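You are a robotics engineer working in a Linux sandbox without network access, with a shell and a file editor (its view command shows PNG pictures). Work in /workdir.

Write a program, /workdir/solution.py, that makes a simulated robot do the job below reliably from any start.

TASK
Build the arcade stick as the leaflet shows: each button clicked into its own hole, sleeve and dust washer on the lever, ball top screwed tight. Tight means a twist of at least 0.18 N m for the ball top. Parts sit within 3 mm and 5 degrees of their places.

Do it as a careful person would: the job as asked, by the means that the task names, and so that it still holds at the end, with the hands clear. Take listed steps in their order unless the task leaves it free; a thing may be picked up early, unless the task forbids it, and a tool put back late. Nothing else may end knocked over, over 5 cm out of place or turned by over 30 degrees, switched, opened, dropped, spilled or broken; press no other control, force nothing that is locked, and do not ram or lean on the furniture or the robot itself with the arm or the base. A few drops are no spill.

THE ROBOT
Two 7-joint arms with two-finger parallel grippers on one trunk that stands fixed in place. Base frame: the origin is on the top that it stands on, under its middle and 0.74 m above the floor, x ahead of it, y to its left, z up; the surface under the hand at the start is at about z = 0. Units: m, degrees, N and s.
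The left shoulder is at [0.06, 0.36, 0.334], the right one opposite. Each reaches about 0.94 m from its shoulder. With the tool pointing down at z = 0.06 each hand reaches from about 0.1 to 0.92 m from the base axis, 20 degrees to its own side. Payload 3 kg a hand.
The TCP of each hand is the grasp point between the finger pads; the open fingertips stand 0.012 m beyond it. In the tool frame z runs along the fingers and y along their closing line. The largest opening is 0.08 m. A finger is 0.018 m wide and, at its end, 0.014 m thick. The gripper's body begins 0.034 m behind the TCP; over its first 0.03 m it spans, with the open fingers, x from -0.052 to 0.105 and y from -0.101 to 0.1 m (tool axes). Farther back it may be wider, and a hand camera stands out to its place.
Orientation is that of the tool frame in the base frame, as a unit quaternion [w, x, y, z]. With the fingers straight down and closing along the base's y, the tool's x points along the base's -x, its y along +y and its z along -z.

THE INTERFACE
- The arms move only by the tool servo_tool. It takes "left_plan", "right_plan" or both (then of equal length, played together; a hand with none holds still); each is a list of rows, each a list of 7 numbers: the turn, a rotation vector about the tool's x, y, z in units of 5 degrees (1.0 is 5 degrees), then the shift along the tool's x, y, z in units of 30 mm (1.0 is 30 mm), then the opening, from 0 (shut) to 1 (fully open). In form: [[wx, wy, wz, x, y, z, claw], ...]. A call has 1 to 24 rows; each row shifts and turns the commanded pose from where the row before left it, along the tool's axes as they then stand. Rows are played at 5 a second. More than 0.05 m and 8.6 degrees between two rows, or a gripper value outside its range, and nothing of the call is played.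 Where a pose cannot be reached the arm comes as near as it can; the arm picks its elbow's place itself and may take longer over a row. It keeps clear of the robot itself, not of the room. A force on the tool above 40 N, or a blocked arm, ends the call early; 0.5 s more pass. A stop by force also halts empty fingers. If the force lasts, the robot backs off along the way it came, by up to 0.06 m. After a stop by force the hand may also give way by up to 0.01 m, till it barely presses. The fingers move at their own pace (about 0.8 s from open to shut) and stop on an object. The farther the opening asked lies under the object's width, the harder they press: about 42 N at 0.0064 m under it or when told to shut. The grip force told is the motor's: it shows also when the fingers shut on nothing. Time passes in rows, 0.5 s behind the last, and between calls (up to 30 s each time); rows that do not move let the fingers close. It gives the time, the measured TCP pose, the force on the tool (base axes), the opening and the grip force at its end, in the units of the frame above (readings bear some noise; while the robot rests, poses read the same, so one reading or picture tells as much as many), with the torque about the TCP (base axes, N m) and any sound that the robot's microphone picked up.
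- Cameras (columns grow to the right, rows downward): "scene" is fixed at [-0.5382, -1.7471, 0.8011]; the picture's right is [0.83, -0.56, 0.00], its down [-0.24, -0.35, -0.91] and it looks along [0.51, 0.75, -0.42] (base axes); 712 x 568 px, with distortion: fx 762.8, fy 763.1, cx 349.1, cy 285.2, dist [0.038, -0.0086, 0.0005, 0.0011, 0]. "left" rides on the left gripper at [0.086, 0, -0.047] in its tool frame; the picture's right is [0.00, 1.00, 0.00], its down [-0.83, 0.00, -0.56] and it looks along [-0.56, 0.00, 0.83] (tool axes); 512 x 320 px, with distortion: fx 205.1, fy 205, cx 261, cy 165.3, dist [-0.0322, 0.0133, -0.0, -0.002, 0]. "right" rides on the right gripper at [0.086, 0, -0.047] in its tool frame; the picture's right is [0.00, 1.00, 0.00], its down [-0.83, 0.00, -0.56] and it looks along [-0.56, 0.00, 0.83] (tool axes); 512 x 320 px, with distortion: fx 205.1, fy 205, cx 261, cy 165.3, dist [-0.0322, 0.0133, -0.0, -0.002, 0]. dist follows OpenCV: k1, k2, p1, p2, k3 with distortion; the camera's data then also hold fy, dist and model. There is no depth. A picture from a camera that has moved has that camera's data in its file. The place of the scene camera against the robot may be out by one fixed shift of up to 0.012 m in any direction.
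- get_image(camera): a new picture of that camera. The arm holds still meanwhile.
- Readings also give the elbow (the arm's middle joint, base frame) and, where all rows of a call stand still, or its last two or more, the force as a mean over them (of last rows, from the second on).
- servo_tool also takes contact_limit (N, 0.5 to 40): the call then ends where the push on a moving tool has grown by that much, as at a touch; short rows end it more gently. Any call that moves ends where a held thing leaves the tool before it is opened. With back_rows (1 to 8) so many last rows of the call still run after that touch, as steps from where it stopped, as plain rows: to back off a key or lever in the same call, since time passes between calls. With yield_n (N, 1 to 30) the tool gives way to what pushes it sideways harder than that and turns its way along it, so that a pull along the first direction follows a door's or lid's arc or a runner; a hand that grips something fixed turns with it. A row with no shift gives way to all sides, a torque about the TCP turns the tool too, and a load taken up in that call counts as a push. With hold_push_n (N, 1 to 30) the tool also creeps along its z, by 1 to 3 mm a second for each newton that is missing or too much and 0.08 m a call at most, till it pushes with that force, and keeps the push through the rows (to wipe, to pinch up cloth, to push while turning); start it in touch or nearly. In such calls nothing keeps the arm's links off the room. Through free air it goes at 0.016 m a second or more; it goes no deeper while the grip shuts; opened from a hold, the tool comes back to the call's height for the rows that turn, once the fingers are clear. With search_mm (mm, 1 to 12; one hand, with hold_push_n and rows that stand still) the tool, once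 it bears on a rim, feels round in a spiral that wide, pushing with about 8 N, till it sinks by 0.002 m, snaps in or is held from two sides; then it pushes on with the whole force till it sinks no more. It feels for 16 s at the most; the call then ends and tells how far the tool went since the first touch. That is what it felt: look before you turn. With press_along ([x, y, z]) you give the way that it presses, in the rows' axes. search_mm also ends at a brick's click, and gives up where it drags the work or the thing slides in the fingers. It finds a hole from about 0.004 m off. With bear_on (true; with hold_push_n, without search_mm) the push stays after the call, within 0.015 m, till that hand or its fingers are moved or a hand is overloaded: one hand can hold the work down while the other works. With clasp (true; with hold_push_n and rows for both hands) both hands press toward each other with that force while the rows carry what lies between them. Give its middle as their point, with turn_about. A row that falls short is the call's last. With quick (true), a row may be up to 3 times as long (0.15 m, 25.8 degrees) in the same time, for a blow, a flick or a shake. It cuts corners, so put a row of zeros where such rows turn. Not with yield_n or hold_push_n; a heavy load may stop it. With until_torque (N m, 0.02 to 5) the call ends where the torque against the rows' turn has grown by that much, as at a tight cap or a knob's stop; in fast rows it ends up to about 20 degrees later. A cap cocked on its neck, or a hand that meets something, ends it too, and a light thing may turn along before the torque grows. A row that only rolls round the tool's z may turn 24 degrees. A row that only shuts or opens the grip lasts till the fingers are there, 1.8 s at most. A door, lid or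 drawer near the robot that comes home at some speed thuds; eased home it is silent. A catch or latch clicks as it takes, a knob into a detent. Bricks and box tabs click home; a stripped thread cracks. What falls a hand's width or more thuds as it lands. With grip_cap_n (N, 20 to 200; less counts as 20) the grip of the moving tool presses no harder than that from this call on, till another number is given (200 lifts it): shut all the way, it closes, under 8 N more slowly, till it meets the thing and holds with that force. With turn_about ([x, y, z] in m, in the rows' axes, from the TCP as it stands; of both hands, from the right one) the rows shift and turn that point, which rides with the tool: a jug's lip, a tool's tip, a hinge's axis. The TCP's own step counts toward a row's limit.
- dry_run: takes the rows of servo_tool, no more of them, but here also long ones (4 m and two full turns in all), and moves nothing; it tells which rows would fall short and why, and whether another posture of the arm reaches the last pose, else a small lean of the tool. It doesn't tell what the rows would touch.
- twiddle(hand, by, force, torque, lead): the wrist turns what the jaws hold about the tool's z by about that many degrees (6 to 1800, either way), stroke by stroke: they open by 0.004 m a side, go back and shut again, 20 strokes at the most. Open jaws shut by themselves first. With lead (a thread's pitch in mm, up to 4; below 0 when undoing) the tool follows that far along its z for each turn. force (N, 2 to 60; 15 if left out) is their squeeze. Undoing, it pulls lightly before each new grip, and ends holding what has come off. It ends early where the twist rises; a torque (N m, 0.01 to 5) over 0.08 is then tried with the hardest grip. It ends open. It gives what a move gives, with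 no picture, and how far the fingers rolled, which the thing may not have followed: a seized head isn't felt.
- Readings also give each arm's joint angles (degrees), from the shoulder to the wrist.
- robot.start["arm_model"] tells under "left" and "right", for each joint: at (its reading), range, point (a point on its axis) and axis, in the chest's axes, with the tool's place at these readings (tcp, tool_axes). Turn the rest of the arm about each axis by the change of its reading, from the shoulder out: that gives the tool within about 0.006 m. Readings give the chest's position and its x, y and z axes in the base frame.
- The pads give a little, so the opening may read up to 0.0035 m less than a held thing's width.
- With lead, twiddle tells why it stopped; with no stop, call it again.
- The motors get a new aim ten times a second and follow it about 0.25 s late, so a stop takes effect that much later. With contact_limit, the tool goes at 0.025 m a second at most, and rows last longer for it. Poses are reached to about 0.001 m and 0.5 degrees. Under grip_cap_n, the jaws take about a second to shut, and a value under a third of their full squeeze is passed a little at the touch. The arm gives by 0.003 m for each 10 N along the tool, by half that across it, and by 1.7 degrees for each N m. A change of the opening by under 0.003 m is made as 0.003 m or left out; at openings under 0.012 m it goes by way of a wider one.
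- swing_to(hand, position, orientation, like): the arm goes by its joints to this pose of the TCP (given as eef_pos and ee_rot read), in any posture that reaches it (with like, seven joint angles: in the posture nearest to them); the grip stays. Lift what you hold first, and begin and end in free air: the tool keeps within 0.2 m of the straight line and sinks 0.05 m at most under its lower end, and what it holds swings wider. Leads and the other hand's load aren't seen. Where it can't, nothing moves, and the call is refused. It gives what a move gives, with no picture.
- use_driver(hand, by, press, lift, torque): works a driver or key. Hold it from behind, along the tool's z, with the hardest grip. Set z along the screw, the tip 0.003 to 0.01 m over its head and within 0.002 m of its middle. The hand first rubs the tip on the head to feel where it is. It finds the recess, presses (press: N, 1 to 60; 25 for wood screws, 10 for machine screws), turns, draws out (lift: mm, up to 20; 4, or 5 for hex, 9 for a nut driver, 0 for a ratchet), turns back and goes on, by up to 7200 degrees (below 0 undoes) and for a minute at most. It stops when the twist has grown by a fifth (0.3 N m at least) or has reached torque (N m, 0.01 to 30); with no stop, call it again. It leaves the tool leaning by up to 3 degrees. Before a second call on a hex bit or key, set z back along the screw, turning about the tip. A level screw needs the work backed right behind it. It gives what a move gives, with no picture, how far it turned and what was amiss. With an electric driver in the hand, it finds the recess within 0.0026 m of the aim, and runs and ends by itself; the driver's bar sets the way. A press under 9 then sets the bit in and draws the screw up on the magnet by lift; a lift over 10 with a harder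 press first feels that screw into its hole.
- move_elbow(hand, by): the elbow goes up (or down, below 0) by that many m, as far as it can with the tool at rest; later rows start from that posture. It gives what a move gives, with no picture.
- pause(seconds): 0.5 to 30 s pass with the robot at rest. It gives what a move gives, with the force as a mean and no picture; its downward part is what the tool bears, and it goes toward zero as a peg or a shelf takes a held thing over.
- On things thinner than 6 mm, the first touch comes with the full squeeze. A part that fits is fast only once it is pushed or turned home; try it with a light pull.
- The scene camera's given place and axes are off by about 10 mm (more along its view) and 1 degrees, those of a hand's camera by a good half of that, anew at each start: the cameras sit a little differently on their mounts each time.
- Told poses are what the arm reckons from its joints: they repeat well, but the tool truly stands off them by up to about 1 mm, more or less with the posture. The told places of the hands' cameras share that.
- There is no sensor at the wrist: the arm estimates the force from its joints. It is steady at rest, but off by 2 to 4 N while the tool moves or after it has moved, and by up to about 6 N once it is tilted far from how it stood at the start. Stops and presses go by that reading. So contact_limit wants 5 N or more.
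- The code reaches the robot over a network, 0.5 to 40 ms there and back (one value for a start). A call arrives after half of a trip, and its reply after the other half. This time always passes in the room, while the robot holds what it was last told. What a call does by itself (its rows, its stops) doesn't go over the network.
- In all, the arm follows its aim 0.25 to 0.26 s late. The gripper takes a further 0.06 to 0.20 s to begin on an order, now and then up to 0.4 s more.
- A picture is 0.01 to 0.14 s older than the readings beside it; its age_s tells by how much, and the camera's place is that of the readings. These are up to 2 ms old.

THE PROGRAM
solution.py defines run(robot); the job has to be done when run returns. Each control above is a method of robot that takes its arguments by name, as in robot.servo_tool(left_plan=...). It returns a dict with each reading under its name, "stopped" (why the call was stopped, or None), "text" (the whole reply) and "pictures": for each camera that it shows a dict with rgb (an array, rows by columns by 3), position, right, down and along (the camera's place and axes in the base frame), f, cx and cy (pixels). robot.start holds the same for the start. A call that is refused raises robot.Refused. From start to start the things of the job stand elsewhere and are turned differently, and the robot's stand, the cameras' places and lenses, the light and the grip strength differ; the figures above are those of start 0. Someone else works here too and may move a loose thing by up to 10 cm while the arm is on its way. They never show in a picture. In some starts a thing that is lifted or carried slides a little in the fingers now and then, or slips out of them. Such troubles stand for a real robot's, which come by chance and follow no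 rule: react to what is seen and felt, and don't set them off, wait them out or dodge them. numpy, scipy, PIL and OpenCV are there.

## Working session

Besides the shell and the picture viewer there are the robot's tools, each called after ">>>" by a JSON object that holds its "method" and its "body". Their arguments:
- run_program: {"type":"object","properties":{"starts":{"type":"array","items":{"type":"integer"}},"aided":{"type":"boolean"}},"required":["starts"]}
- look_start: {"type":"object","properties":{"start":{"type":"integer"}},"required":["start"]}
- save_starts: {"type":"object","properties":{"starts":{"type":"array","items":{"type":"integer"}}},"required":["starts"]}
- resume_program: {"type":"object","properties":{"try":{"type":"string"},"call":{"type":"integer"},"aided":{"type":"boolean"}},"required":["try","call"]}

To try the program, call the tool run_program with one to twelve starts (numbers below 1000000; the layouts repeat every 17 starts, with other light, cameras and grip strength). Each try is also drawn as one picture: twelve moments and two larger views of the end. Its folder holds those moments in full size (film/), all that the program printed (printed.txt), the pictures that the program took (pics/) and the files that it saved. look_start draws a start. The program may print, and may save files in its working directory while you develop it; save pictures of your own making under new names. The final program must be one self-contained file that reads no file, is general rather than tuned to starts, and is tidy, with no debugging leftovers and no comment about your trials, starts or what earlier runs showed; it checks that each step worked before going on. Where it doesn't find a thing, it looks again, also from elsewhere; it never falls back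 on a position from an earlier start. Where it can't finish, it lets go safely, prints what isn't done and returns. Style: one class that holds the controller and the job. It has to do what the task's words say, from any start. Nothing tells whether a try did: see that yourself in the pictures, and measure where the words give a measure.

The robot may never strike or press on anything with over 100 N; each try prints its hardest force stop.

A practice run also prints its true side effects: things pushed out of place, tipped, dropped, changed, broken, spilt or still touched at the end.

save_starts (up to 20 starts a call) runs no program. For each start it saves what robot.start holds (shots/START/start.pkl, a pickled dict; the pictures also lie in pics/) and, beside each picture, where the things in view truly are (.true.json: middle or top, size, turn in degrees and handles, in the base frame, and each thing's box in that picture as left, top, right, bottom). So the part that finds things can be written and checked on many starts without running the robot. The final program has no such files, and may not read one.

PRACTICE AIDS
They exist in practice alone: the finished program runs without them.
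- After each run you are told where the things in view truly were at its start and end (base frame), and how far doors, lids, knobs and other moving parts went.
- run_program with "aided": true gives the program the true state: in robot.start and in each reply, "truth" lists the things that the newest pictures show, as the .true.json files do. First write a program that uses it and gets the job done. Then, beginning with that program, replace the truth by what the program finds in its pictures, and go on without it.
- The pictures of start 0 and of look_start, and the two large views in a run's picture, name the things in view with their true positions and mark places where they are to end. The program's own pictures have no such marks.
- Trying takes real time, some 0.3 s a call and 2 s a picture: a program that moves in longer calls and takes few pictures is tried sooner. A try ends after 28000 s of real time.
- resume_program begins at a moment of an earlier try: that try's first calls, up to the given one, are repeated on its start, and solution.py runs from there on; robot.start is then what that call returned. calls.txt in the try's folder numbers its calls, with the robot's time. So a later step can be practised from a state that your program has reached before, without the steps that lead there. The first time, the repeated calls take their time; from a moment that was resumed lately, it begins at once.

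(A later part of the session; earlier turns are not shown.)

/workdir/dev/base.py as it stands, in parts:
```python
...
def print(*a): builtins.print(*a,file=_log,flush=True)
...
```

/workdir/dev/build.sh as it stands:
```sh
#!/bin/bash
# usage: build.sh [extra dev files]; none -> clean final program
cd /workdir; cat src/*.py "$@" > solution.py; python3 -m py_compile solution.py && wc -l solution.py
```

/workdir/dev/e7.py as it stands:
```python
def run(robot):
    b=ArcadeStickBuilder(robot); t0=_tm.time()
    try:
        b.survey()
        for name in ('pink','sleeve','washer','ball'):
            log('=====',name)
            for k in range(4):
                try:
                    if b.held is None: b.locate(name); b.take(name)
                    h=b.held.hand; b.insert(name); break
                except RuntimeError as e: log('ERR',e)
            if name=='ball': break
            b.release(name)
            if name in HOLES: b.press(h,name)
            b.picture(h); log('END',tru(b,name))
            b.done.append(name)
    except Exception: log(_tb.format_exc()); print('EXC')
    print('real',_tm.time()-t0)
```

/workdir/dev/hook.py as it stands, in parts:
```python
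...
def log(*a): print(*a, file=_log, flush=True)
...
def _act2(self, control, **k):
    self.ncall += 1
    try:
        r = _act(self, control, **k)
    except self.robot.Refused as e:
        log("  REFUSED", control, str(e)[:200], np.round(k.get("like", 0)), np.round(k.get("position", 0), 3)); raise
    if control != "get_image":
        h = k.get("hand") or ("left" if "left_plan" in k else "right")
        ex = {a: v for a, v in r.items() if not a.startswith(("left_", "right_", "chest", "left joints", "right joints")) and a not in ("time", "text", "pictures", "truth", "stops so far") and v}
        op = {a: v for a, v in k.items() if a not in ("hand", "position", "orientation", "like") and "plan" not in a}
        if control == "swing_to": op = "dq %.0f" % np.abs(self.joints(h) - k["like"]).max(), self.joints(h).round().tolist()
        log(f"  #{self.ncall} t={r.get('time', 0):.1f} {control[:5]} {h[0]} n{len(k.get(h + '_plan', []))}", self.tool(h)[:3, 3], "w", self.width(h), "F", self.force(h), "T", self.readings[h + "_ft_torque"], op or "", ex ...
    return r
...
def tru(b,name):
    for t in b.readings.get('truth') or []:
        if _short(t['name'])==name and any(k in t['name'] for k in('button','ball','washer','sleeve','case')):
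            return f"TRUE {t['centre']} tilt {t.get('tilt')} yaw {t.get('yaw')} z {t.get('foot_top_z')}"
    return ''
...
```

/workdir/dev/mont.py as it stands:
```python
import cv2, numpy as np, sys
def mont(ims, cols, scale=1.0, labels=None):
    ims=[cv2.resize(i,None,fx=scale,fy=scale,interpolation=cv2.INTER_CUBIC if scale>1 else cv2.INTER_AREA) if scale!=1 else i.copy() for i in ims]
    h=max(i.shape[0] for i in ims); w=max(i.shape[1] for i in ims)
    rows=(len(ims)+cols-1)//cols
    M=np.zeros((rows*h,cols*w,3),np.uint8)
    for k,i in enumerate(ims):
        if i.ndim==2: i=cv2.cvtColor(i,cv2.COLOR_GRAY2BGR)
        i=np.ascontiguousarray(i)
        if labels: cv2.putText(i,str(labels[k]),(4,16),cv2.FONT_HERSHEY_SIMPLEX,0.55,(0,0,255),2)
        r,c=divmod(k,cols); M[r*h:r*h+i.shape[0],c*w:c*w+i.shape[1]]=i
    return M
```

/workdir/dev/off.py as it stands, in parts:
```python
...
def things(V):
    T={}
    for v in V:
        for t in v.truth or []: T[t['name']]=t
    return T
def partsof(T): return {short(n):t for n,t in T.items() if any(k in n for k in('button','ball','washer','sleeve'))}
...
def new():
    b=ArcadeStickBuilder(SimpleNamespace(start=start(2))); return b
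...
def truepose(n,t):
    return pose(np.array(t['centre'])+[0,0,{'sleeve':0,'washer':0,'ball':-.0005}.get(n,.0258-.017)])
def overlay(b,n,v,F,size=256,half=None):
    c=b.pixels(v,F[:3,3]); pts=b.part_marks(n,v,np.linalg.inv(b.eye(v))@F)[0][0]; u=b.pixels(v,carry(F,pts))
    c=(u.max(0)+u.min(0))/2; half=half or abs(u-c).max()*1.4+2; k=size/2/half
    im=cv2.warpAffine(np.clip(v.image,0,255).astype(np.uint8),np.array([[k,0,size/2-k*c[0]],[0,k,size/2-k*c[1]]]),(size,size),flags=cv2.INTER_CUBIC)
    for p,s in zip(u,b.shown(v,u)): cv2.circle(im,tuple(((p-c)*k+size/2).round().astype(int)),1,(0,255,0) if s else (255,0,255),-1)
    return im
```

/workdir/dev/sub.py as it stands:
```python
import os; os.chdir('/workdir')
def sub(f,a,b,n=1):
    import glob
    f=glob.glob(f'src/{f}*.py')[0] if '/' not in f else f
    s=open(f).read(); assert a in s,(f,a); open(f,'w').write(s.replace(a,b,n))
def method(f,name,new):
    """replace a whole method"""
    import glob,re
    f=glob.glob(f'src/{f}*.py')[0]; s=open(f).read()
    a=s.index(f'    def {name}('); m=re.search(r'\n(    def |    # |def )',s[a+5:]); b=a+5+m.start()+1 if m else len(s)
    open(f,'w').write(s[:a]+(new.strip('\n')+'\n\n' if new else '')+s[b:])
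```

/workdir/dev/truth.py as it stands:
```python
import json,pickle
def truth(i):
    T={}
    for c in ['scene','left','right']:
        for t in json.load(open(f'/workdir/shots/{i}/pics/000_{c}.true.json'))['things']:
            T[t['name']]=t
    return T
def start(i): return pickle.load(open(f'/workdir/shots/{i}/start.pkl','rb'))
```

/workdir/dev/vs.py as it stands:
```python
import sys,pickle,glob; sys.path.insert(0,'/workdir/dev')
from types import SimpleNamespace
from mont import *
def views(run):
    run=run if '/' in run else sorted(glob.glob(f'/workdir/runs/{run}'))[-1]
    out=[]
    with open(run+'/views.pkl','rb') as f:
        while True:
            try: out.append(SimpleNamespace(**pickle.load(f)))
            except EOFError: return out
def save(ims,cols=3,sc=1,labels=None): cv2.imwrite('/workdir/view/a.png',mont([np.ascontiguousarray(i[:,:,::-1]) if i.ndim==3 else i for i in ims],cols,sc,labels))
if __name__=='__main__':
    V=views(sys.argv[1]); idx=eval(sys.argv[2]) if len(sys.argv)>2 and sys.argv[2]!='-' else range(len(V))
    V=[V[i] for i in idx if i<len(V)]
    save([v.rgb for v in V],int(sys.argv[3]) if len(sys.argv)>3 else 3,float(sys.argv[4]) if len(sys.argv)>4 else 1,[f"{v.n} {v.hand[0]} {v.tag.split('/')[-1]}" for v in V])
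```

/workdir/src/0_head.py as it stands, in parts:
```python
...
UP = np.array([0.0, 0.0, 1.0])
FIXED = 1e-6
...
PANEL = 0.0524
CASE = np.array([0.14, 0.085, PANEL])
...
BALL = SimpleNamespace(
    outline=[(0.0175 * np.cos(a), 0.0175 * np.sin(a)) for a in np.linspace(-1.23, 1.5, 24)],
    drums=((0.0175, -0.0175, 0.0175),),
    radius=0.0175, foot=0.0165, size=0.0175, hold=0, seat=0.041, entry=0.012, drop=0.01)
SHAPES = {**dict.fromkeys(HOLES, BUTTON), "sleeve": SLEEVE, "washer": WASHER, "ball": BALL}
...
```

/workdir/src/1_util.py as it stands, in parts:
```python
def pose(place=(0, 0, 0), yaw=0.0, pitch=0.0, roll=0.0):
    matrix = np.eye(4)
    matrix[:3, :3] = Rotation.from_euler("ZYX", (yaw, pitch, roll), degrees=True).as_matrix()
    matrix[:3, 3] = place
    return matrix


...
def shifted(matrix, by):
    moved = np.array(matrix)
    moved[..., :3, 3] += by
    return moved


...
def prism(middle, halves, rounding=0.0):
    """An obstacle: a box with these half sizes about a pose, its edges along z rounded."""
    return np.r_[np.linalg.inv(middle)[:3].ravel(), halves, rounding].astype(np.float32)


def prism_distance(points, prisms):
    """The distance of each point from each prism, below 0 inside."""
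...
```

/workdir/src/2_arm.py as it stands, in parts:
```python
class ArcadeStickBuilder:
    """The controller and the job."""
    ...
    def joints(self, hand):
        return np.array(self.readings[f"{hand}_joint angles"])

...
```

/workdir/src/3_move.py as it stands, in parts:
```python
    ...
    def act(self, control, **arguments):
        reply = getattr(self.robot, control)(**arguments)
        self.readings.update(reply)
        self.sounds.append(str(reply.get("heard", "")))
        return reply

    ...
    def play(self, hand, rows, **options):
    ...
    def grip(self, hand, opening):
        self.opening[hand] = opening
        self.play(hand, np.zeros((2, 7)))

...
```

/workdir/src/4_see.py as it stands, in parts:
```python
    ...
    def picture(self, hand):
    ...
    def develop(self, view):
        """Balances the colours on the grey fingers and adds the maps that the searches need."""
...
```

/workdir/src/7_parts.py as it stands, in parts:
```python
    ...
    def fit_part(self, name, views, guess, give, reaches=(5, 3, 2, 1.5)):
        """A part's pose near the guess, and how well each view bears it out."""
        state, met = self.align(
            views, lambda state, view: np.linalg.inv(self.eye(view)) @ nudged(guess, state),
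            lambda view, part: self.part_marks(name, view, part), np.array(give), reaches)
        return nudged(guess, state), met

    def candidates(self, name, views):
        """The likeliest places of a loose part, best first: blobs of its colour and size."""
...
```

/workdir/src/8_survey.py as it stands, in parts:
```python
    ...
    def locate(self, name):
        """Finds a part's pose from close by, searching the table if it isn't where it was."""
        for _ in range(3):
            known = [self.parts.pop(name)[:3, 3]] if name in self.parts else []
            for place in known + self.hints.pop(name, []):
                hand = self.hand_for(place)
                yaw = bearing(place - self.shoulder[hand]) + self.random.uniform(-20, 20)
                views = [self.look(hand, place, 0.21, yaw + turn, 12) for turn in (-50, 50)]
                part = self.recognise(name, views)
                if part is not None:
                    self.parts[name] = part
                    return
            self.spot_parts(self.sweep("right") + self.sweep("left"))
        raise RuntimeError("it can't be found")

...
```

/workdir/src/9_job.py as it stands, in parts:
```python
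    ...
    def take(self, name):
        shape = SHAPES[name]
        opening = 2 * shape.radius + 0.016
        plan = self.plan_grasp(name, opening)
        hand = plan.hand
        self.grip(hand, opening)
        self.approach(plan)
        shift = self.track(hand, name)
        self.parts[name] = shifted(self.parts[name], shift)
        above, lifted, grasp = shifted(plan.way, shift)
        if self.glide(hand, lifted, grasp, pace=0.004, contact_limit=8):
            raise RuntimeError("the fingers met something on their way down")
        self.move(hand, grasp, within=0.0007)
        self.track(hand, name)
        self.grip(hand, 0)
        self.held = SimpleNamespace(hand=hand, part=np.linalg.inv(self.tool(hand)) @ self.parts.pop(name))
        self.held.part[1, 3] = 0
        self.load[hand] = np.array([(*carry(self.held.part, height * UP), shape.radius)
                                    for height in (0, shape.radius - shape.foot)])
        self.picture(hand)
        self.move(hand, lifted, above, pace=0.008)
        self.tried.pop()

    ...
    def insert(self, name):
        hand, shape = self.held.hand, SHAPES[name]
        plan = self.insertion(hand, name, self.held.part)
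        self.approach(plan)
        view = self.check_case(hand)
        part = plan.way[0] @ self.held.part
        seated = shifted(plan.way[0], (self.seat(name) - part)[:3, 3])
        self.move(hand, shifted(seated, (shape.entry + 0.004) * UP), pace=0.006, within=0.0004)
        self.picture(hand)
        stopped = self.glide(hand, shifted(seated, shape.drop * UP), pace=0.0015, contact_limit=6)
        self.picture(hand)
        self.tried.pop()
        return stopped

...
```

```bash
cd /workdir; grep -v "swing\|PIC" runs/014_start2/log.txt | sed 's/ T \[.*\] / /' | cut -c1-190
```

```text
  #1 t=1.4 servo l n4 [ 0.4843 -0.0152  0.4003] w 0.08 F [ 0.5 -1.  -0.9]  
  #2 t=2.5 servo r n3 [ 0.4043 -0.5006  0.4002] w 0.08 F [-0.4  0.5 -1. ]  
route [0.0s] 2
route [0.0s] 2
route [0.0s] 2
calibrate [0.1s] [ 0.0079  0.0006  0.0033  0.0054 -0.0072  0.0079] [ 0.3498 -0.1463  0.0523] [0.99 0.97 0.8  0.99 1.   0.98 1.  ]
route [0.0s] 2
route [0.0s] 2
route [0.0s] 2
calibrate [0.1s] [-0.0007 -0.0076  0.0118 -0.0055 -0.0051  0.004 ] [ 0.3495 -0.1457  0.0524] [1.   1.   0.93 1.   1.   0.99 1.  ]
fit_part [0.2s] ball 6 [0.2338 0.1686 0.0174] d [-0.2  0.6  1.4] lean 0 met [0.58 0.   0.   0.75 0.65 0.52] TRUE [0.234, 0.168, 0.017] tilt 0 yaw 137.0 z [0.0, 0.034]
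fit_part [0.1s] washer 6 [0.2812 0.0869 0.0232] d [-0.8 -1.1 -2.8] lean 0 met [0.65 0.62 0.   0.98 1.   0.85] TRUE [0.281, 0.086, 0.023] tilt 0 yaw 89.0 z [0.022, 0.024]
fit_part [0.1s] sleeve 6 [0.3547 0.0262 0.013 ] d [  0.7  -1.8 -13. ] lean 0 met [0.39 0.71 0.67 0.55 0.55 0.38] TRUE [0.354, 0.024, 0.015] tilt 0 yaw -176.0 z [0.0, 0.03]
fit_part [0.1s] white 6 [ 0.2003 -0.2403  0.0253] d [ 6.3 -0.3 -0.7] lean 0 met [0.78 0.52 0.62 0.8  0.71 0.  ] TRUE [0.2, -0.241, 0.017] tilt 0 yaw 173.0 z [0.0, 0.033]
fit_part [0.2s] orange 6 [ 0.1672 -0.0444  0.0252] d [ 1.2 -0.4  9.2] lean 0 met [0.88 0.   0.   0.2  0.   0.9 ] TRUE [0.167, -0.045, 0.017] tilt 0 yaw -52.0 z [0.0, 0.033]
fit_part [0.2s] blue 6 [ 0.2499 -0.4087  0.0249] d [-0.1  3.3  8.9] lean 0 met [0.45 0.2  0.95 0.75 0.74 0.  ] TRUE [0.25, -0.409, 0.017] tilt 0 yaw -58.0 z [0.0, 0.033]
fit_part [0.4s] yellow 6 [ 0.435  -0.3359  0.0256] d [ 1.   0.1 -0.4] lean 0 met [0.7  0.85 1.   0.75 0.87 0.75] TRUE [0.435, -0.336, 0.017] tilt 0 yaw 170.0 z [0.0, 0.033]
fit_part [0.4s] teal 6 [ 0.2152 -0.2946  0.025 ] d [ 1.2  1.4 -1. ] lean 0 met [0.25 0.22 1.   0.8  0.82 0.  ] TRUE [0.215, -0.295, 0.017] tilt 0 yaw 77.0 z [0.0, 0.033]
fit_part [0.2s] pink 6 [ 0.3443 -0.3407  0.0251] d [-1.7 -0.7 -0.9] lean 0 met [0.9  0.88 0.75 0.65 0.69 0.5 ] TRUE [0.344, -0.341, 0.017] tilt 0 yaw -83.0 z [0.0, 0.033]
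===== pink
fit_part [0.1s] pink 2 [ 0.3445 -0.3404  0.0269] d [-1.5 -0.4  0.9] lean 0 met [0.85 0.6 ] TRUE [0.344, -0.341, 0.017] tilt 0 yaw -83.0 z [0.0, 0.033]
plan_grasp [0.1s] left 3.9 yaw -260 tilt -0 [  57.   57.   15.   69.  -16.   56. -185.]
  #46 t=68.6 servo l n2 [0.4098 0.3597 0.5491] w 0.05 F [-0.3 -0.9 -1. ]  
route [0.1s] 2
fit_part [0.0s] pink 1 [ 0.3431 -0.3406  0.0269] d [-1.4 -0.1  0. ] lean 0 met [0.02] TRUE [0.315, -0.332, 0.017] tilt 0 yaw -84.0 z [0.0, 0.033]
ERR it isn't where it was
route [0.0s] 3
fit_part [0.1s] pink 2 [ 0.2562 -0.3144  0.0248] d [-1.8  1.6 -1.2] lean 0 met [0.45 0.65] TRUE [0.256, -0.315, 0.017] tilt 0 yaw -84.0 z [0.0, 0.033]
plan_grasp [0.1s] left 4.4 yaw -160 tilt -0 [ 69.  46.   5.  89.  -5.  46. -83.]
  #58 t=90.4 servo l n2 [0.4097 0.3599 0.5489] w 0.05 F [-1.3 -0.6  1.6]  
route [0.0s] 2
  #62 t=98.7 servo l n11 [ 0.2566 -0.3149  0.0785] w 0.05 F [ 0.2 -1.3  0.9]  
fit_part [0.0s] pink 1 [ 0.2554 -0.315   0.0248] d [-0.8 -0.5  0. ] lean 0 met [0.55] TRUE [0.256, -0.315, 0.017] tilt 0 yaw -84.0 z [0.0, 0.033]
  #64 t=101.8 servo l n13 [ 0.2561 -0.3157  0.0283] w 0.05 F [-0.2 -1.8  1.5] {'contact_limit': 8} 
  #65 t=102.6 servo l n1 [ 0.2555 -0.3149  0.0297] w 0.05 F [-0.4 -1.8  1.4]  
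  #66 t=103.3 servo l n1 [ 0.2554 -0.3149  0.0284] w 0.05 F [-0.2 -1.4  1.2]  
fit_part [0.1s] pink 1 [ 0.2545 -0.3163  0.0248] d [-0.9 -1.3  0. ] lean 0 met [0.58] TRUE [0.256, -0.315, 0.017] tilt 0 yaw -84.0 z [0.0, 0.033]
  #68 t=105.0 servo l n2 [ 0.2553 -0.3141  0.0285] w 0.0314 F [-0.6 -1.1  0.9]  
  #70 t=106.9 servo l n7 [ 0.2554 -0.3149  0.0789] w 0.0314 F [0.  0.4 0.4]  
route [0.0s] 3
  #72 t=110.0 servo l n11 [ 0.2555 -0.3156  0.1246] w 0.0314 F [-0.5 -0.2 -1.5]  
fit_case [0.0s] [ 0.35   -0.1463  0.0524] -86.90 d [ 0.5 -0.5  0. ] TRUE [0.35, -0.147, 0.044] tilt 0 yaw -87.0 z [0.0, 0.088]
  #76 t=114.2 servo l n3 [ 0.3863 -0.2373  0.0863] w 0.0314 F [-0.8 -1.2  0.5]  
  #77 t=114.9 servo l n1 [ 0.3856 -0.2366  0.085 ] w 0.0314 F [-0.2 -0.8  1.3]  
  #78 t=115.6 servo l n1 [ 0.3863 -0.2375  0.0862] w 0.0314 F [ 0.6 -0.6  0.2]  
  #79 t=116.3 servo l n1 [ 0.3863 -0.2374  0.086 ] w 0.0314 F [ 0.5 -0.7  0.3]  
  #81 t=119.3 servo l n13 [ 0.3855 -0.2375  0.0711] w 0.0314 F [1.3 1.8 0. ] {'contact_limit': 6} {'stopped': "stopped in row 12 (left hand): the force on the tool changed by as much as was 
  #83 t=120.5 servo l n2 [ 0.3856 -0.2375  0.071 ] w 0.0393 F [1.3 1.8 0.1]  
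  #84 t=121.8 servo l n4 [ 0.3864 -0.2372  0.1058] w 0.0393 F [ 1.4 -0.9  0.2]  
fit_case [0.0s] [ 0.3501 -0.1463  0.0524] -86.89 d [ 0.1 -0.   0. ] TRUE [0.35, -0.147, 0.044] tilt 0 yaw -87.0 z [0.0, 0.088]
  #86 t=123.1 servo l n2 [ 0.3865 -0.2373  0.1057] w 0.0 F [ 1.4 -0.7  0.2]  
  #87 t=124.8 servo l n6 [ 0.3855 -0.2376  0.0849] w 0.0 F [-0.4 -0.4  1.5] {'contact_limit': 10} 
  #88 t=129.3 servo l n20 [ 0.3859 -0.2379  0.0734] w 0.0 F [-0.5 -0.8  1.4] {'contact_limit': 22} {'stopped': "stopped in row 20 (left hand): the force on the tool changed by as much as was
  #89 t=130.6 servo l n4 [ 0.3859 -0.2376  0.1059] w 0.0 F [-0.9  1.1  0.9]  
END TRUE [0.386, -0.238, 0.045] tilt 0 yaw -49.0 z [0.028, 0.061]
===== sleeve
fit_part [0.1s] sleeve 2 [0.3547 0.0252 0.0135] d [-3.3  1.2 -2.5] lean 0 met [0.45 0.62] TRUE [0.354, 0.024, 0.015] tilt 0 yaw -176.0 z [0.0, 0.03]
plan_grasp [0.1s] left 3.2 yaw -90 tilt -0 [ 45.  14.   3. 147.  -3.  19. -39.]
  #96 t=137.0 servo l n2 [0.3656 0.025  0.1502] w 0.03 F [ 0.7 -1.5  0.7]  
fit_part [0.0s] sleeve 1 [0.3548 0.0238 0.0135] d [ 0.  -1.5  0. ] lean 0 met [0.65] TRUE [0.354, 0.024, 0.015] tilt 0 yaw -176.0 z [0.0, 0.03]
  #99 t=142.6 servo l n13 [0.3551 0.0235 0.0263] w 0.03 F [0.5 0.  0.6] {'contact_limit': 8} 
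  #100 t=143.3 servo l n1 [0.355  0.0237 0.0264] w 0.03 F [1.1 0.8 0.5]  
fit_part [0.0s] sleeve 1 [0.3549 0.023  0.0135] d [ 0.1 -0.8  0. ] lean 0 met [0.5] TRUE [0.354, 0.024, 0.015] tilt 0 yaw -176.0 z [0.0, 0.03]
  #102 t=144.7 servo l n2 [0.355  0.0237 0.0264] w 0.0132 F [1.2 0.6 0.4]  
  #104 t=146.6 servo l n7 [0.3541 0.0237 0.0761] w 0.0132 F [-0.3 -1.3 -0.4]  
route [0.0s] 2
fit_case [0.0s] [ 0.3497 -0.1462  0.0521] -86.86 d [-0.4  0.1 -0.3] TRUE [0.35, -0.147, 0.044] tilt 0 yaw -87.0 z [0.0, 0.088]
  #108 t=149.9 servo l n3 [ 0.3531 -0.0673  0.1196] w 0.0132 F [-0.7  0.   0.7]  
  #109 t=150.7 servo l n1 [ 0.3536 -0.0681  0.1206] w 0.0132 F [-0.1 -0.4  1.4]  
  #110 t=151.4 servo l n1 [ 0.3537 -0.0684  0.1199] w 0.0132 F [ 0.2 -0.4  2. ]  
  #111 t=152.1 servo l n1 [ 0.3524 -0.0677  0.1202] w 0.0132 F [0.7 0.1 2. ]  
  #113 t=157.2 servo l n23 [ 0.3535 -0.0685  0.0882] w 0.0132 F [-0.8  0.7  0.6] {'contact_limit': 6} 
  #115 t=158.4 servo l n2 [ 0.3535 -0.0685  0.0882] w 0.0192 F [-0.8  0.6  0.5]  
  #116 t=159.7 servo l n4 [ 0.3532 -0.0677  0.1226] w 0.0192 F [ 0.4 -0.3  0.5]  
END TRUE [0.353, -0.068, 0.063] tilt 0 yaw 177.0 z [0.048, 0.078]
===== washer
fit_part [0.0s] washer 2 [0.2811 0.0865 0.0229] d [-0.9 -1.5  6.9] lean 0 met [0.95 0.62] TRUE [0.281, 0.086, 0.023] tilt 0 yaw 89.0 z [0.022, 0.024]
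plan_grasp [0.1s] left 1.9 yaw -30 tilt -0 [ 47.   4.   3. 164.  -1.  12.  22.]
  #122 t=165.3 servo l n2 [0.2913 0.0851 0.1603] w 0.0542 F [1.1 0.  1.5]  
fit_part [0.0s] washer 1 [0.2823 0.0866 0.0229] d [ 1.2  0.1 -0. ] lean 0 met [0.62] TRUE [0.281, 0.086, 0.023] tilt 0 yaw 89.0 z [0.022, 0.024]
  #125 t=169.9 servo l n13 [0.2823 0.087  0.0267] w 0.0542 F [-0.4 -1.9  1. ] {'contact_limit': 8} 
  #126 t=170.6 servo l n1 [0.2822 0.0871 0.0265] w 0.0542 F [-0.4 -1.7  0.8]  
fit_part [0.0s] washer 1 [0.2847 0.0851 0.0229] d [ 2.4 -1.4  0. ] lean 0 met [0.32] TRUE [0.281, 0.086, 0.023] tilt 0 yaw 89.0 z [0.022, 0.024]
ERR it isn't where it was
fit_part [0.0s] washer 2 [0.2814 0.0867 0.0226] d [-0.6 -1.3  6.6] lean 0 met [0.78 0.68] TRUE [0.281, 0.086, 0.023] tilt 0 yaw 89.0 z [0.022, 0.024]
plan_grasp [0.1s] left 2.2 yaw -100 tilt -0 [ 46.   4.   5. 164.  -2.  12. -48.]
  #132 t=176.5 servo l n2 [0.2929 0.0868 0.1598] w 0.0542 F [-0.3 -0.6 -0.3]  
fit_part [0.0s] washer 1 [0.2815 0.0853 0.0226] d [ 0.1 -1.4 -0. ] lean 0 met [0.48] TRUE [0.281, 0.086, 0.023] tilt 0 yaw 89.0 z [0.022, 0.024]
  #135 t=182.3 servo l n13 [0.2813 0.0855 0.0261] w 0.0542 F [-0.1 -0.4  0.1] {'contact_limit': 8} 
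  #136 t=183.1 servo l n1 [0.2811 0.0856 0.0272] w 0.0542 F [ 0.3  0.  -0.4]  
  #137 t=183.8 servo l n1 [0.2816 0.0848 0.026 ] w 0.0542 F [0.6 0.5 0.7]  
  #138 t=184.5 servo l n1 [0.2819 0.0851 0.027 ] w 0.0542 F [0.9 0.4 1.5]  
fit_part [0.0s] washer 1 [0.2817 0.0855 0.0226] d [0.2 0.2 0. ] lean 0 met [0.8] TRUE [0.281, 0.086, 0.023] tilt 0 yaw 89.0 z [0.022, 0.024]
  #140 t=186.3 servo l n2 [0.2819 0.0853 0.0272] w 0.0363 F [0.3 0.  1.3]  
  #142 t=188.3 servo l n7 [0.281  0.0859 0.0763] w 0.0363 F [-0.9 -0.8  0. ]  
route [0.0s] 2
fit_case [0.0s] [ 0.3498 -0.1463  0.0521] -86.84 d [ 0.2 -0.1 -0. ] TRUE [0.35, -0.147, 0.044] tilt 0 yaw -87.0 z [0.0, 0.088]
  #146 t=192.1 servo l n3 [ 0.3537 -0.0678  0.0981] w 0.0363 F [-0.2 -1.8 -0.2]  
  #147 t=192.8 servo l n1 [ 0.3528 -0.0683  0.0974] w 0.0363 F [ 0.6 -1.6 -0.1]  
  #148 t=193.5 servo l n1 [ 0.3541 -0.0676  0.0984] w 0.0363 F [ 0.6 -1.8  0. ]  
  #149 t=194.2 servo l n1 [ 0.3534 -0.0678  0.0972] w 0.0363 F [-0.2 -1.9 -0.3]  
  #151 t=198.6 servo l n19 [ 0.3532 -0.0675  0.0711] w 0.0363 F [-0.8  1.3  1.4] {'contact_limit': 6} 
  #153 t=199.7 servo l n2 [ 0.3532 -0.0675  0.071 ] w 0.0443 F [-0.6  1.3  1.4]  
  #154 t=201.0 servo l n4 [ 0.3533 -0.068   0.1055] w 0.0443 F [-0.7  0.2 -1.3]  
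END TRUE [0.354, -0.069, 0.053] tilt 0 yaw 81.0 z [0.052, 0.054]
===== ball
route [0.0s] 2
fit_part [0.1s] ball 2 [0.2337 0.1689 0.0106] d [-0.3  0.9  6.6] lean 0 met [0.95 1.  ] TRUE [0.234, 0.168, 0.017] tilt 0 yaw 137.0 z [0.0, 0.034]
plan_grasp [0.7s] right 4.2 yaw -250 tilt -0 [ 68.  28.   4. 125.  -4.  27. -35.]
  #161 t=207.7 servo r n2 [ 0.3628 -0.5349  0.5485] w 0.051 F [ 0.1  1.8 -1.2]  
route [0.1s] 2
fit_part [0.0s] ball 1 [0.2315 0.1726 0.0106] d [-2.2  3.7  0. ] lean 0 met [0.57] TRUE [0.234, 0.168, 0.017] tilt 0 yaw 137.0 z [0.0, 0.034]
  #166 t=217.3 servo r n13 [0.2319 0.173  0.0155] w 0.051 F [ 0.8  2.1 -0.1] {'contact_limit': 8} 
  #167 t=218.1 servo r n1 [0.2312 0.1727 0.0144] w 0.051 F [ 1.2  1.6 -0.4]  
fit_part [0.0s] ball 1 [0.2305 0.174  0.0106] d [-1.   1.4  0. ] lean 0 met [0.35] TRUE [0.234, 0.168, 0.017] tilt 0 yaw 137.0 z [0.0, 0.034]
  #169 t=219.4 servo r n2 [0.2313 0.1727 0.0144] w 0.0335 F [ 1.3  1.6 -0.4]  
  #171 t=221.4 servo r n7 [0.2316 0.1723 0.0644] w 0.0335 F [-0.4  0.9 -1.2]  
route [0.0s] 2
fit_case [0.0s] [ 0.3491 -0.1477  0.0517] -86.84 d [-0.7 -1.4 -0.4] TRUE [0.35, -0.147, 0.044] tilt 0 yaw -87.0 z [0.0, 0.088]
  #175 t=226.8 servo r n3 [ 0.3526 -0.0695  0.1121] w 0.0333 F [0.7 0.7 0.8]  
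  #176 t=227.5 servo r n1 [ 0.3531 -0.0693  0.1133] w 0.0333 F [ 0.   0.3 -0.8]  
  #177 t=228.2 servo r n1 [ 0.3523 -0.0683  0.1117] w 0.0333 F [ 0.6  1.2 -0.3]  
  #178 t=228.9 servo r n1 [ 0.3526 -0.0696  0.1127] w 0.0333 F [-0.3  0.8 -0.7]  
  #180 t=230.5 servo r n5 [ 0.3527 -0.0693  0.1069] w 0.0333 F [0.3 1.4 0.4] {'contact_limit': 6} 
```

```bash
cd /workdir
cat >> dev/off.py <<'E'
def loadrun(run):
    """builder with the run's last state and its views (developed on demand with dev(k))"""
    b=new(); V=views(run)
    def dev(k):
        for a,x in pickle.loads(V[k].state).items(): setattr(b,a,x)
        return b.develop(V[k])
    return b,V,dev
def trueof(v,n):
    t=partsof(things([v])).get(n); return t and truepose(n,t)
E
cd dev; cat > t_tmp.py <<'E'
from off import *
b,V,dev=loadrun('014_start2')
print([(v.n,v.tag[-12:]) for v in V[15:]])
ims=[];lab=[]
for n,ks in (('pink',range(18,25)),('sleeve',range(29,36)),('washer',range(42,49)),('ball',range(51,58))):
    for k in ks:
        v=dev(k); M=trueof(v,n)
        if M is None: ims.append(v.rgb[:256,:256]); lab.append(k); continue
        F,met=b.fit_part(n,[v],M,[.003,.003,.0003]+[FIXED]*3)
        ims.append(overlay(b,n,v,F)); lab.append(f"{k} {met[0]:.2f} {((F-M)[:3,3]*1e3).round(1)}")
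save(ims,7,1,lab)
E
python3 t_tmp.py
```

```text
[(15, '>/run/locate'), (16, '>/run/locate'), (17, 'n/take/track'), (18, '>/run/locate'), (19, '>/run/locate'), (20, 'n/take/track'), (21, 'n/take/track'), (22, 'le>/run/take'), (23, 't/check_case'), (24, '>/run/insert'), (25, '>/run/insert'), (26, 's/check_case'), (27, 'e>/run/press'), (28, '<module>/run'), (29, '>/run/locate'), (30, '>/run/locate'), (31, 'n/take/track'), (32, 'n/take/track'), (33, 'le>/run/take'), (34, 't/check_case'), (35, '>/run/insert'), (36, '>/run/insert'), (37, '<module>/run'), (38, '>/run/locate'), (39, '>/run/locate'), (40, 'n/take/track'), (41, 'n/take/track'), (42, '>/run/locate'), (43, '>/run/locate'), (44, 'n/take/track'), (45, 'n/take/track'), (46, 'le>/run/take'), (47, 't/check_case'), (48, '>/run/insert'), (49, '>/run/insert'), (50, '<module>/run'), (51, '>/run/locate'), (52, '>/run/locate'), (53, 'n/take/track'), (54, 'n/take/track'), (55, 'le>/run/take'), (56, 't/check_case'), (57, '>/run/insert'), (58, '>/run/insert')]
```

View /workdir/view/a.png

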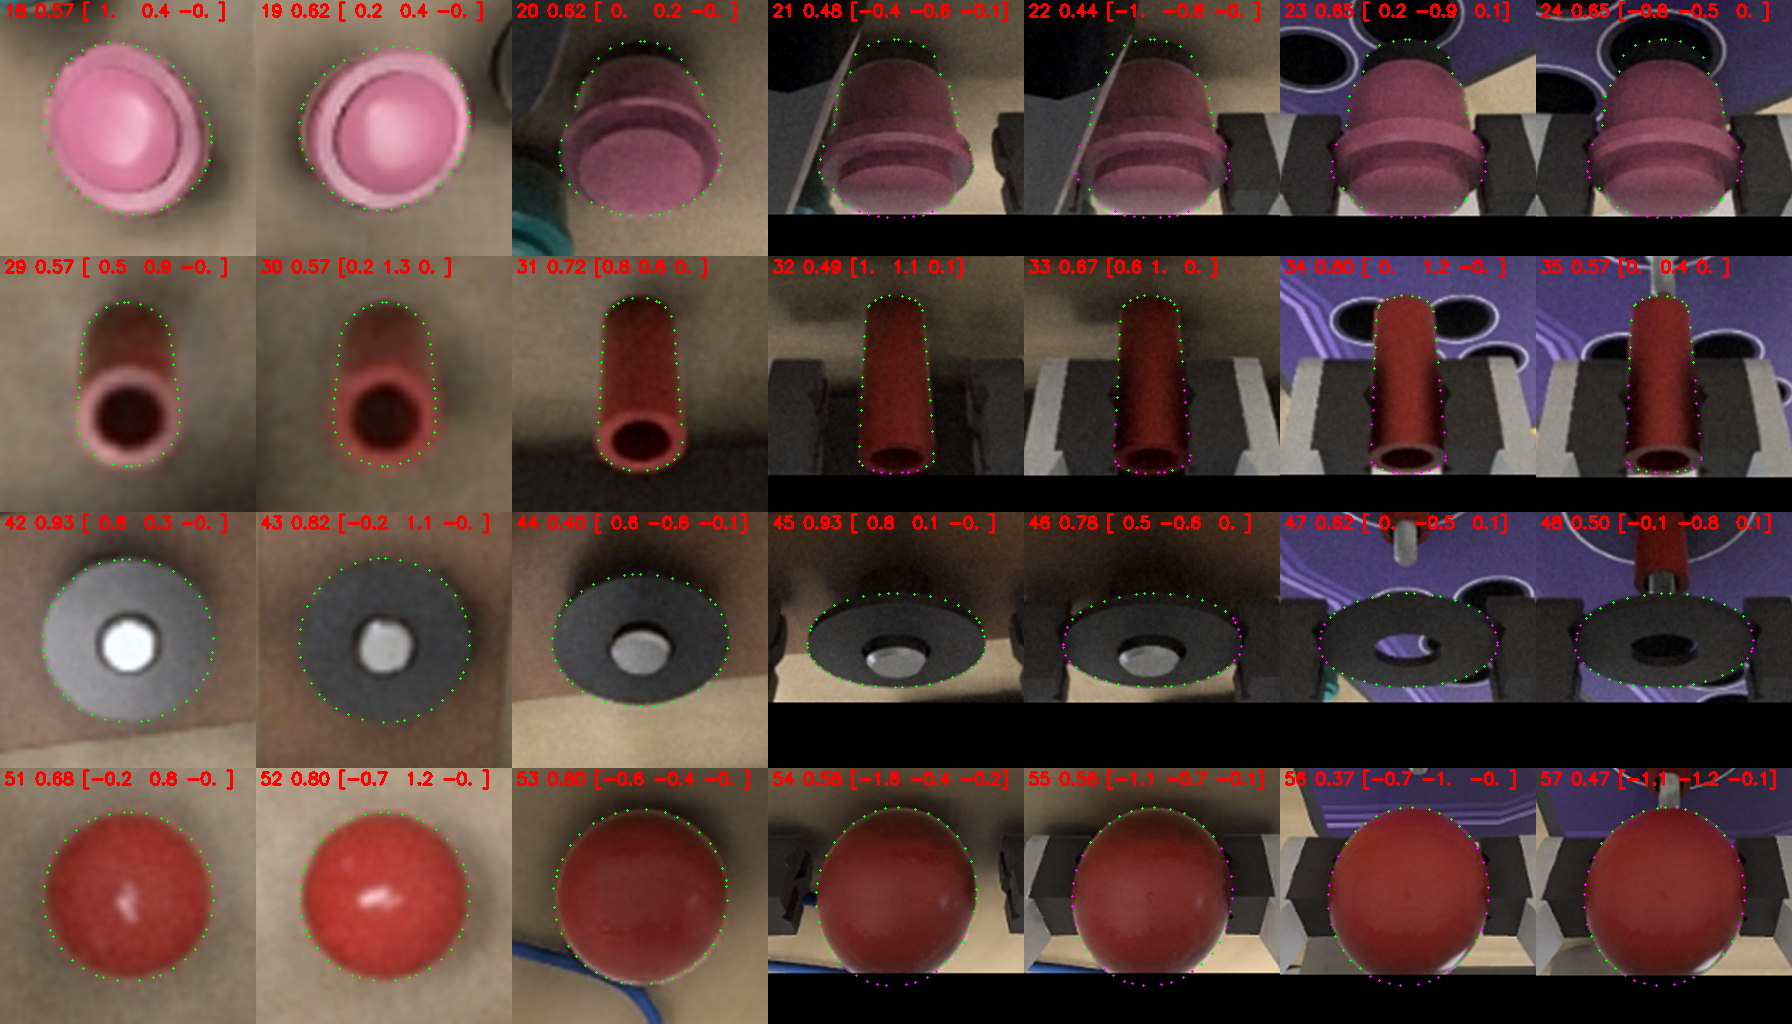

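```bash
cd /workdir && python3 dev/vs.py 014_start2 '[19,20,21,23,26,47]' 3 1
```

```text
(no output)
```

View /workdir/view/a.png

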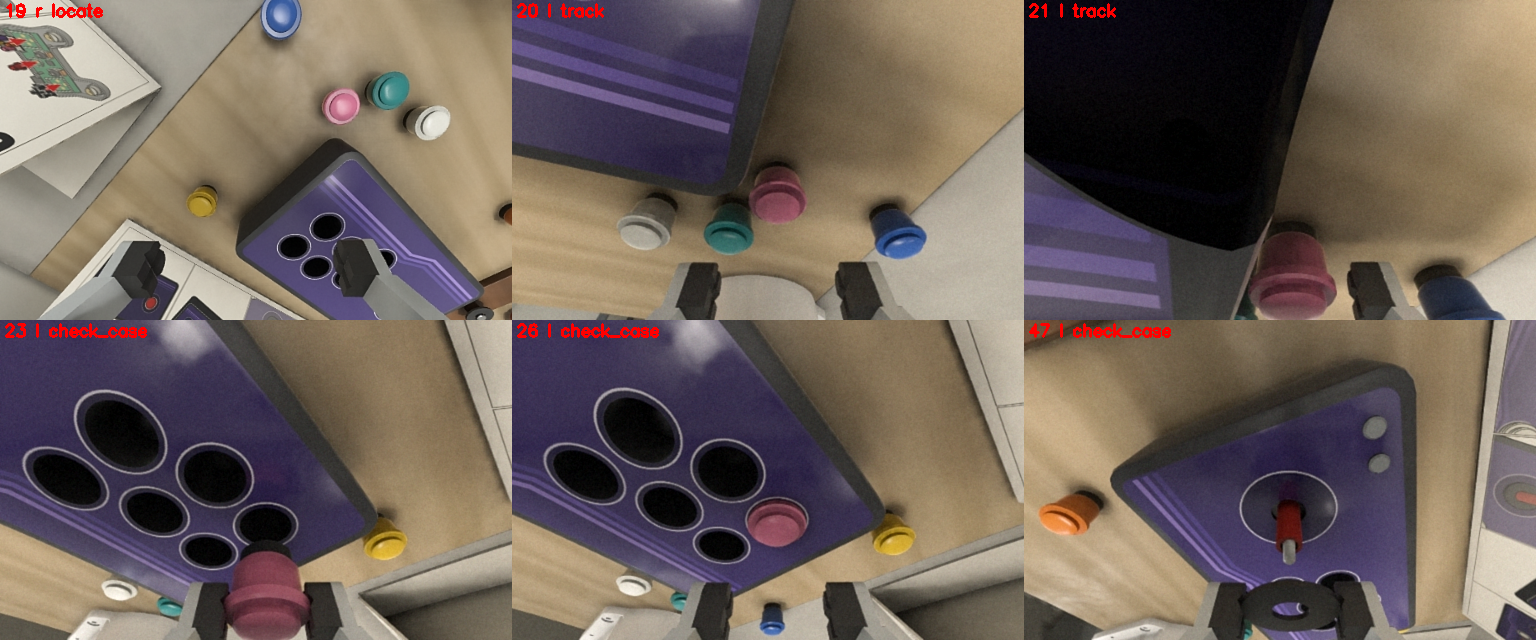

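```bash
cd /workdir && python3 - <<'E'
import sys; sys.path.insert(0,'dev')
from sub import *
method('8','recognise','''
    def support(self, place):
        """The height of what lies under a place."""
        tops = [prism(shifted(self.case, -PANEL * UP), CASE)] + self.block[:1]
        return max([0] + [top[14] for top in tops if prism_distance(place * [1, 1, 0], [top]) < 0])

    def recognise(self, name, views):
        for place in self.candidates(name, views):
            part, met = self.fit_part(name, views, pose(place), [0.01] * 3 + [FIXED] * 3, (9, 5, 3))
            part[2, 3] = self.support(part[:3, 3]) + SHAPES[name].foot + 0.012 * (name == "washer")
            part, met = self.fit_part(name, views, part, [0.01] * 2 + [FIXED] * 4)
            if met.mean() > 0.5:
                return part
        return None
''')
sub('9','within=0.0007','within=0.001'); sub('9','within=0.0004','within=0.0008')
E
cat > dev/state.py <<'E'
"""state.py RUN PIC -> dev/st.py with restore(b); prints the call number"""
import sys,re,base64; sys.path.insert(0,'/workdir/dev')
from vs import views
run,k=sys.argv[1],int(sys.argv[2]); v=views(run)[k]
open('/workdir/dev/st.py','w').write(f"import base64 as _b64\ndef restore(b):\n    b.__dict__.update(_pk.loads(_b64.b64decode({base64.b64encode(v.state)!r})))\n    b.act('pause',seconds=.5)\n")
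print([l for l in open(f'/workdir/runs/{run}/log.txt') if f' PIC {k} ' in l])
E
python3 dev/state.py 014_start2 50; sed -n 153,158p runs/014_start2/calls.txt | cut -c1-100
cat > dev/e8.py <<'E'
def run(robot):
    log(list(robot.start))
    b=ArcadeStickBuilder(robot); restore(b); b.done.append('washer'); name='ball'
    try:
        b.locate(name); b.take(name); h=b.held.hand
        BALL.drop=-.003
        b.insert(name); log(tru(b,name))
        def pic(t): b.picture(h); log(t,tru(b,name),b.joints(h))
        b.play(h,np.zeros((3,7)),hold_push_n=5); pic('push')
        b.play(h,[[0,0,4,0,0,0,0]]*10,hold_push_n=5); pic('turn')
        for k in range(4): b.play(h,[[0,0,0,0,0,-1/30,0]]+[[0]*7]*2)
        pic('pull')
    except Exception: log(_tb.format_exc()); print('EXC')
E
dev/build.sh dev/hook.py dev/st.py dev/e8.py
```

```text
['  #155 PIC 50 left _main/_run_code/<module>/run\n']
153 201.0 s get_image
154 202.0 s swing_to
155 203.6 s swing_to
156 203.6 s get_image
157 205.4 s swing_to
158 205.4 s get_image
1146 solution.py
```

>>> {"method": "resume_program", "body": {"try": "014_start2", "call": 154, "aided": true}}

```text
start 2: the program ran to its end; ended at 240 s after 34 calls; force stops 0; side effects: arcade ball is still touched; picture: runs/015_start2/film.png
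truly, at the start (base frame, m): arcade stick case middle [0.35, -0.147, 0.044], turned -87.0 degrees; shaft sleeve middle [0.354, 0.024, 0.015], turned -176.0 degrees; dust washer middle [0.281, 0.086, 0.023], turned 89.0 degrees; orange arcade button middle [0.167, -0.045, 0.017], turned -52.0 degrees; pink arcade button middle [0.344, -0.341, 0.017], turned -83.0 degrees; white arcade button middle [0.2, -0.241, 0.017], turned 173.0 degrees; teal arcade button middle [0.215, -0.295, 0.017], turned 77.0 degrees; blue arcade button middle [0.25, -0.409, 0.017], turned -58.0 degrees; yellow arcade button middle [0.435, -0.336, 0.017], turned 170.0 degrees; ball top middle [0.234, 0.168, 0.017], turned 137.0 degrees; arcade stick leaflet middle [0.606, -0.164, 0.133], turned -83.0 degrees; gamepad leaflet middle [0.469, -0.66, 0.133], turned -90.0 degrees; peg block middle [0.281, 0.086, 0.014], turned -91.0 degrees; blue plug middle [0.414, 0.209, 0.006], turned 90.0 degrees; blue plug middle [0.414, 0.264, 0.006], turned 90.0 degrees; blue lead middle [0.294, 0.236, 0.003]
truly, at the end (base frame, m): arcade stick case middle [0.349, -0.147, 0.044], turned -87.0 degrees; shaft sleeve middle [0.353, -0.068, 0.063], turned 178.0 degrees; dust washer middle [0.353, -0.067, 0.075], turned 85.0 degrees; orange arcade button middle [0.167, -0.045, 0.017], turned -52.0 degrees; pink arcade button middle [0.386, -0.238, 0.045], turned -49.0 degrees; yellow arcade button middle [0.435, -0.336, 0.017], turned 170.0 degrees; ball top middle [0.353, -0.068, 0.1], turned 8.0 degrees; peg block middle [0.281, 0.086, 0.014], turned -91.0 degrees; arcade stick leaflet middle [0.606, -0.164, 0.133], turned -83.0 degrees; blue plug middle [0.414, 0.209, 0.006], turned 90.0 degrees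; blue lead middle [0.294, 0.236, 0.003]; blue plug middle [0.414, 0.264, 0.006], turned 90.0 degrees; green plug middle [0.414, 0.321, 0.006], turned 90.0 degrees; green lead middle [0.294, 0.348, 0.003]
```

```bash
cd /workdir && cat > dev/lg.sh <<'E'
#!/bin/bash
# lg.sh RUNGLOB : compact log
f=$(ls -d /workdir/runs/$1* | tail -1)/log.txt
grep -v "swing\|PIC\|^route" $f | sed "s/stopped in row \([0-9]*\) ([a-z]* hand): the force on the tool changed by as much as was[^\"]*/TOUCH row \1/; s/  */ /g; s/'//g; s/ t=[0-9.]*//" | cut -c1-${2:-220}
E
chmod +x dev/lg.sh; dev/lg.sh 015 400
```

```text
[stopped, text, time, left_eef_pos, left_ee_rot, left_ft_force, left_ft_torque, left_gripper_width, left_grip_force, left_joint angles, left_elbow, right_eef_pos, right_ee_rot, right_ft_force, right_ft_torque, right_gripper_width, right_grip_force, right_joint angles, right_elbow, chest position, chest axes, truth, pictures, arm_model]
 #1 pause r n0 [ 0.3631 -0.5349 0.5485] w 0.08 F [-0.4 1.5 -1.2] T [-0.16, 0.03, -0.1] {seconds: 0.5} 
fit_part [0.0s] ball 2 [0.2336 0.1689 0.01 ] d [-0.4 0.9 6. ] lean 0 met [0.92 0.98] TRUE [0.234, 0.168, 0.017] tilt 0 yaw 137.0 z [0.0, 0.034]
fit_part [0.0s] ball 2 [0.2332 0.1691 0.0165] d [-0.4 0.2 -0. ] lean 0 met [0.5 0.6] TRUE [0.234, 0.168, 0.017] tilt 0 yaw 137.0 z [0.0, 0.034]
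plan_grasp [0.2s] right 1.6 yaw -250 tilt -0 [ 67. 27. 4. 125. -4. 28. -35.]
 #6 servo r n2 [ 0.3631 -0.5348 0.5485] w 0.051 F [-0.1 1.7 -1.7] T [-0.16, 0.0, 0.05] 
fit_part [0.0s] ball 1 [0.2336 0.1675 0.0165] d [ 0.5 -1.6 -0. ] lean 0 met [0.6] TRUE [0.234, 0.168, 0.017] tilt 0 yaw 137.0 z [0.0, 0.034]
 #12 servo r n13 [0.2333 0.1677 0.0206] w 0.051 F [0.9 1.6 1.2] T [-0.47, 0.11, 0.11] {contact_limit: 8} 
 #13 servo r n1 [0.2332 0.1677 0.0209] w 0.051 F [0.9 1.7 1.2] T [-0.47, 0.12, 0.11] 
fit_part [0.0s] ball 1 [0.2329 0.1673 0.0165] d [-0.7 -0.2 -0. ] lean 0 met [0.38] TRUE [0.234, 0.168, 0.017] tilt 0 yaw 137.0 z [0.0, 0.034]
 #15 servo r n2 [0.2333 0.1677 0.0209] w 0.0335 F [1.1 1.7 1.2] T [-0.46, 0.12, 0.11] 
 #17 servo r n7 [0.2341 0.1664 0.07 ] w 0.0335 F [ 0.3 1.3 -1.9] T [-0.39, -0.02, 0.01] 
fit_case [0.0s] [ 0.3489 -0.1478 0.0519] -86.85 d [-0.9 -1.4 -0.2] TRUE [0.35, -0.147, 0.044] tilt 0 yaw -87.0 z [0.0, 0.088]
 #21 servo r n3 [ 0.3523 -0.0702 0.1137] w 0.0334 F [ 1.5 1.1 -0.4] T [-0.18, 0.24, 0.11] 
 #22 servo r n1 [ 0.3526 -0.0689 0.1135] w 0.0334 F [ 0.8 0.2 -0.4] T [-0.04, 0.17, 0.17] 
 #24 servo r n13 [ 0.3528 -0.0686 0.1049] w 0.0334 F [1.6 1.6 0.8] T [-0.38, 0.13, 0.12] {contact_limit: 6} {stopped: "TOUCH row 7", stopped in row 7 (right hand): "the force on the tool changed by as much as was asked; the commanded pose now lies on the rows line, as far along as the tool got"}
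TRUE [0.353, -0.068, 0.101] tilt 0 yaw -152.0 z [0.084, 0.117]
 #26 servo r n3 [ 0.3528 -0.0686 0.1049] w 0.0334 F [2.9 1.8 5.2] T [-0.44, 0.17, 0.11] {hold_push_n: 5} 
push TRUE [0.353, -0.068, 0.101] tilt 0 yaw -152.0 z [0.084, 0.117] [ 40.6 5.2 4.1 153.9 -1.3 20.7 -137.4]
 #28 servo r n10 [ 0.353 -0.0686 0.1044] w 0.0334 F [4. 1.2 2.3] T [-0.44, 0.29, -0.07] {hold_push_n: 5} 
turn TRUE [0.353, -0.068, 0.1] tilt 0 yaw 8.0 z [0.083, 0.117] [ 54.9 5.4 -9.6 153.9 2.4 20.7 60. ]
 #30 servo r n3 [ 0.353 -0.0686 0.1044] w 0.0334 F [ 5. 2.7 -0.6] T [-0.53, 0.33, -0.08] 
 #31 servo r n3 [ 0.353 -0.0686 0.1044] w 0.0334 F [ 4.6 2.4 -0.5] T [-0.47, 0.26, -0.08] 
 #32 servo r n3 [ 0.353 -0.0686 0.1044] w 0.0334 F [ 5.3 3.2 -3.2] T [-0.45, 0.27, -0.09] 
 #33 servo r n3 [ 0.3527 -0.0687 0.1044] w 0.0334 F [ 5.4 3.8 -6.2] T [-0.4, 0.2, -0.03] 
pull TRUE [0.353, -0.068, 0.1] tilt 0 yaw 8.0 z [0.083, 0.117] [ 55. 5.4 -9.6 153.9 2.1 20.7 60.2]
```

```bash
cd /workdir
python3 - <<'E'
import sys; sys.path.insert(0,'dev')
from sub import *
sub('dev/hook.py','        log("  REFUSED"','        self.ncall -= 1; log("  REFUSED"')
E
grep REFUSED runs/014_start2/log.txt | cut -c1-250; tail -3 runs/015_start2/calls.txt; python3 dev/state.py 015_start2 10
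cat > dev/e8.py <<'E'
def run(robot):
    b=ArcadeStickBuilder(robot); restore(b); name='ball'; h='right'
    try:
        def pic(t): b.picture(h); log(t,tru(b,name),tru(b,'case'),tru(b,'washer'),b.joints(h))
        b.play(h,[[0,0,0,0,0,2.5/30,0]]); b.grip(h,.043); b.play(h,[[0,0,-4,0,0,0,0]]*5); pic('back')
        for k in range(5):
            r=b.act('twiddle',hand=h,by=1800,force=15,torque=.25,lead=1.0); pic('tw')
            if 'rose' in r['text'] or 'tight' in r['text']: break
    except Exception: log(_tb.format_exc()); print('EXC')
E
dev/build.sh dev/hook.py dev/st.py dev/e8.py
```

```text
  REFUSED swing_to it found no way there; nothing moved [ 69.  46.   5.  89.  -5.  46. -83.] [ 0.256 -0.314  0.079]
  REFUSED swing_to it found no way there; nothing moved [ 43.  50.  40.  87. -36.  57. -67.] [ 0.255 -0.315  0.125]
186 238.4 s servo_tool
187 239.5 s servo_tool
188 239.5 s get_image
['  #34 PIC 10 right n/_run_code/<module>/run/pic\n']
1142 solution.py
```

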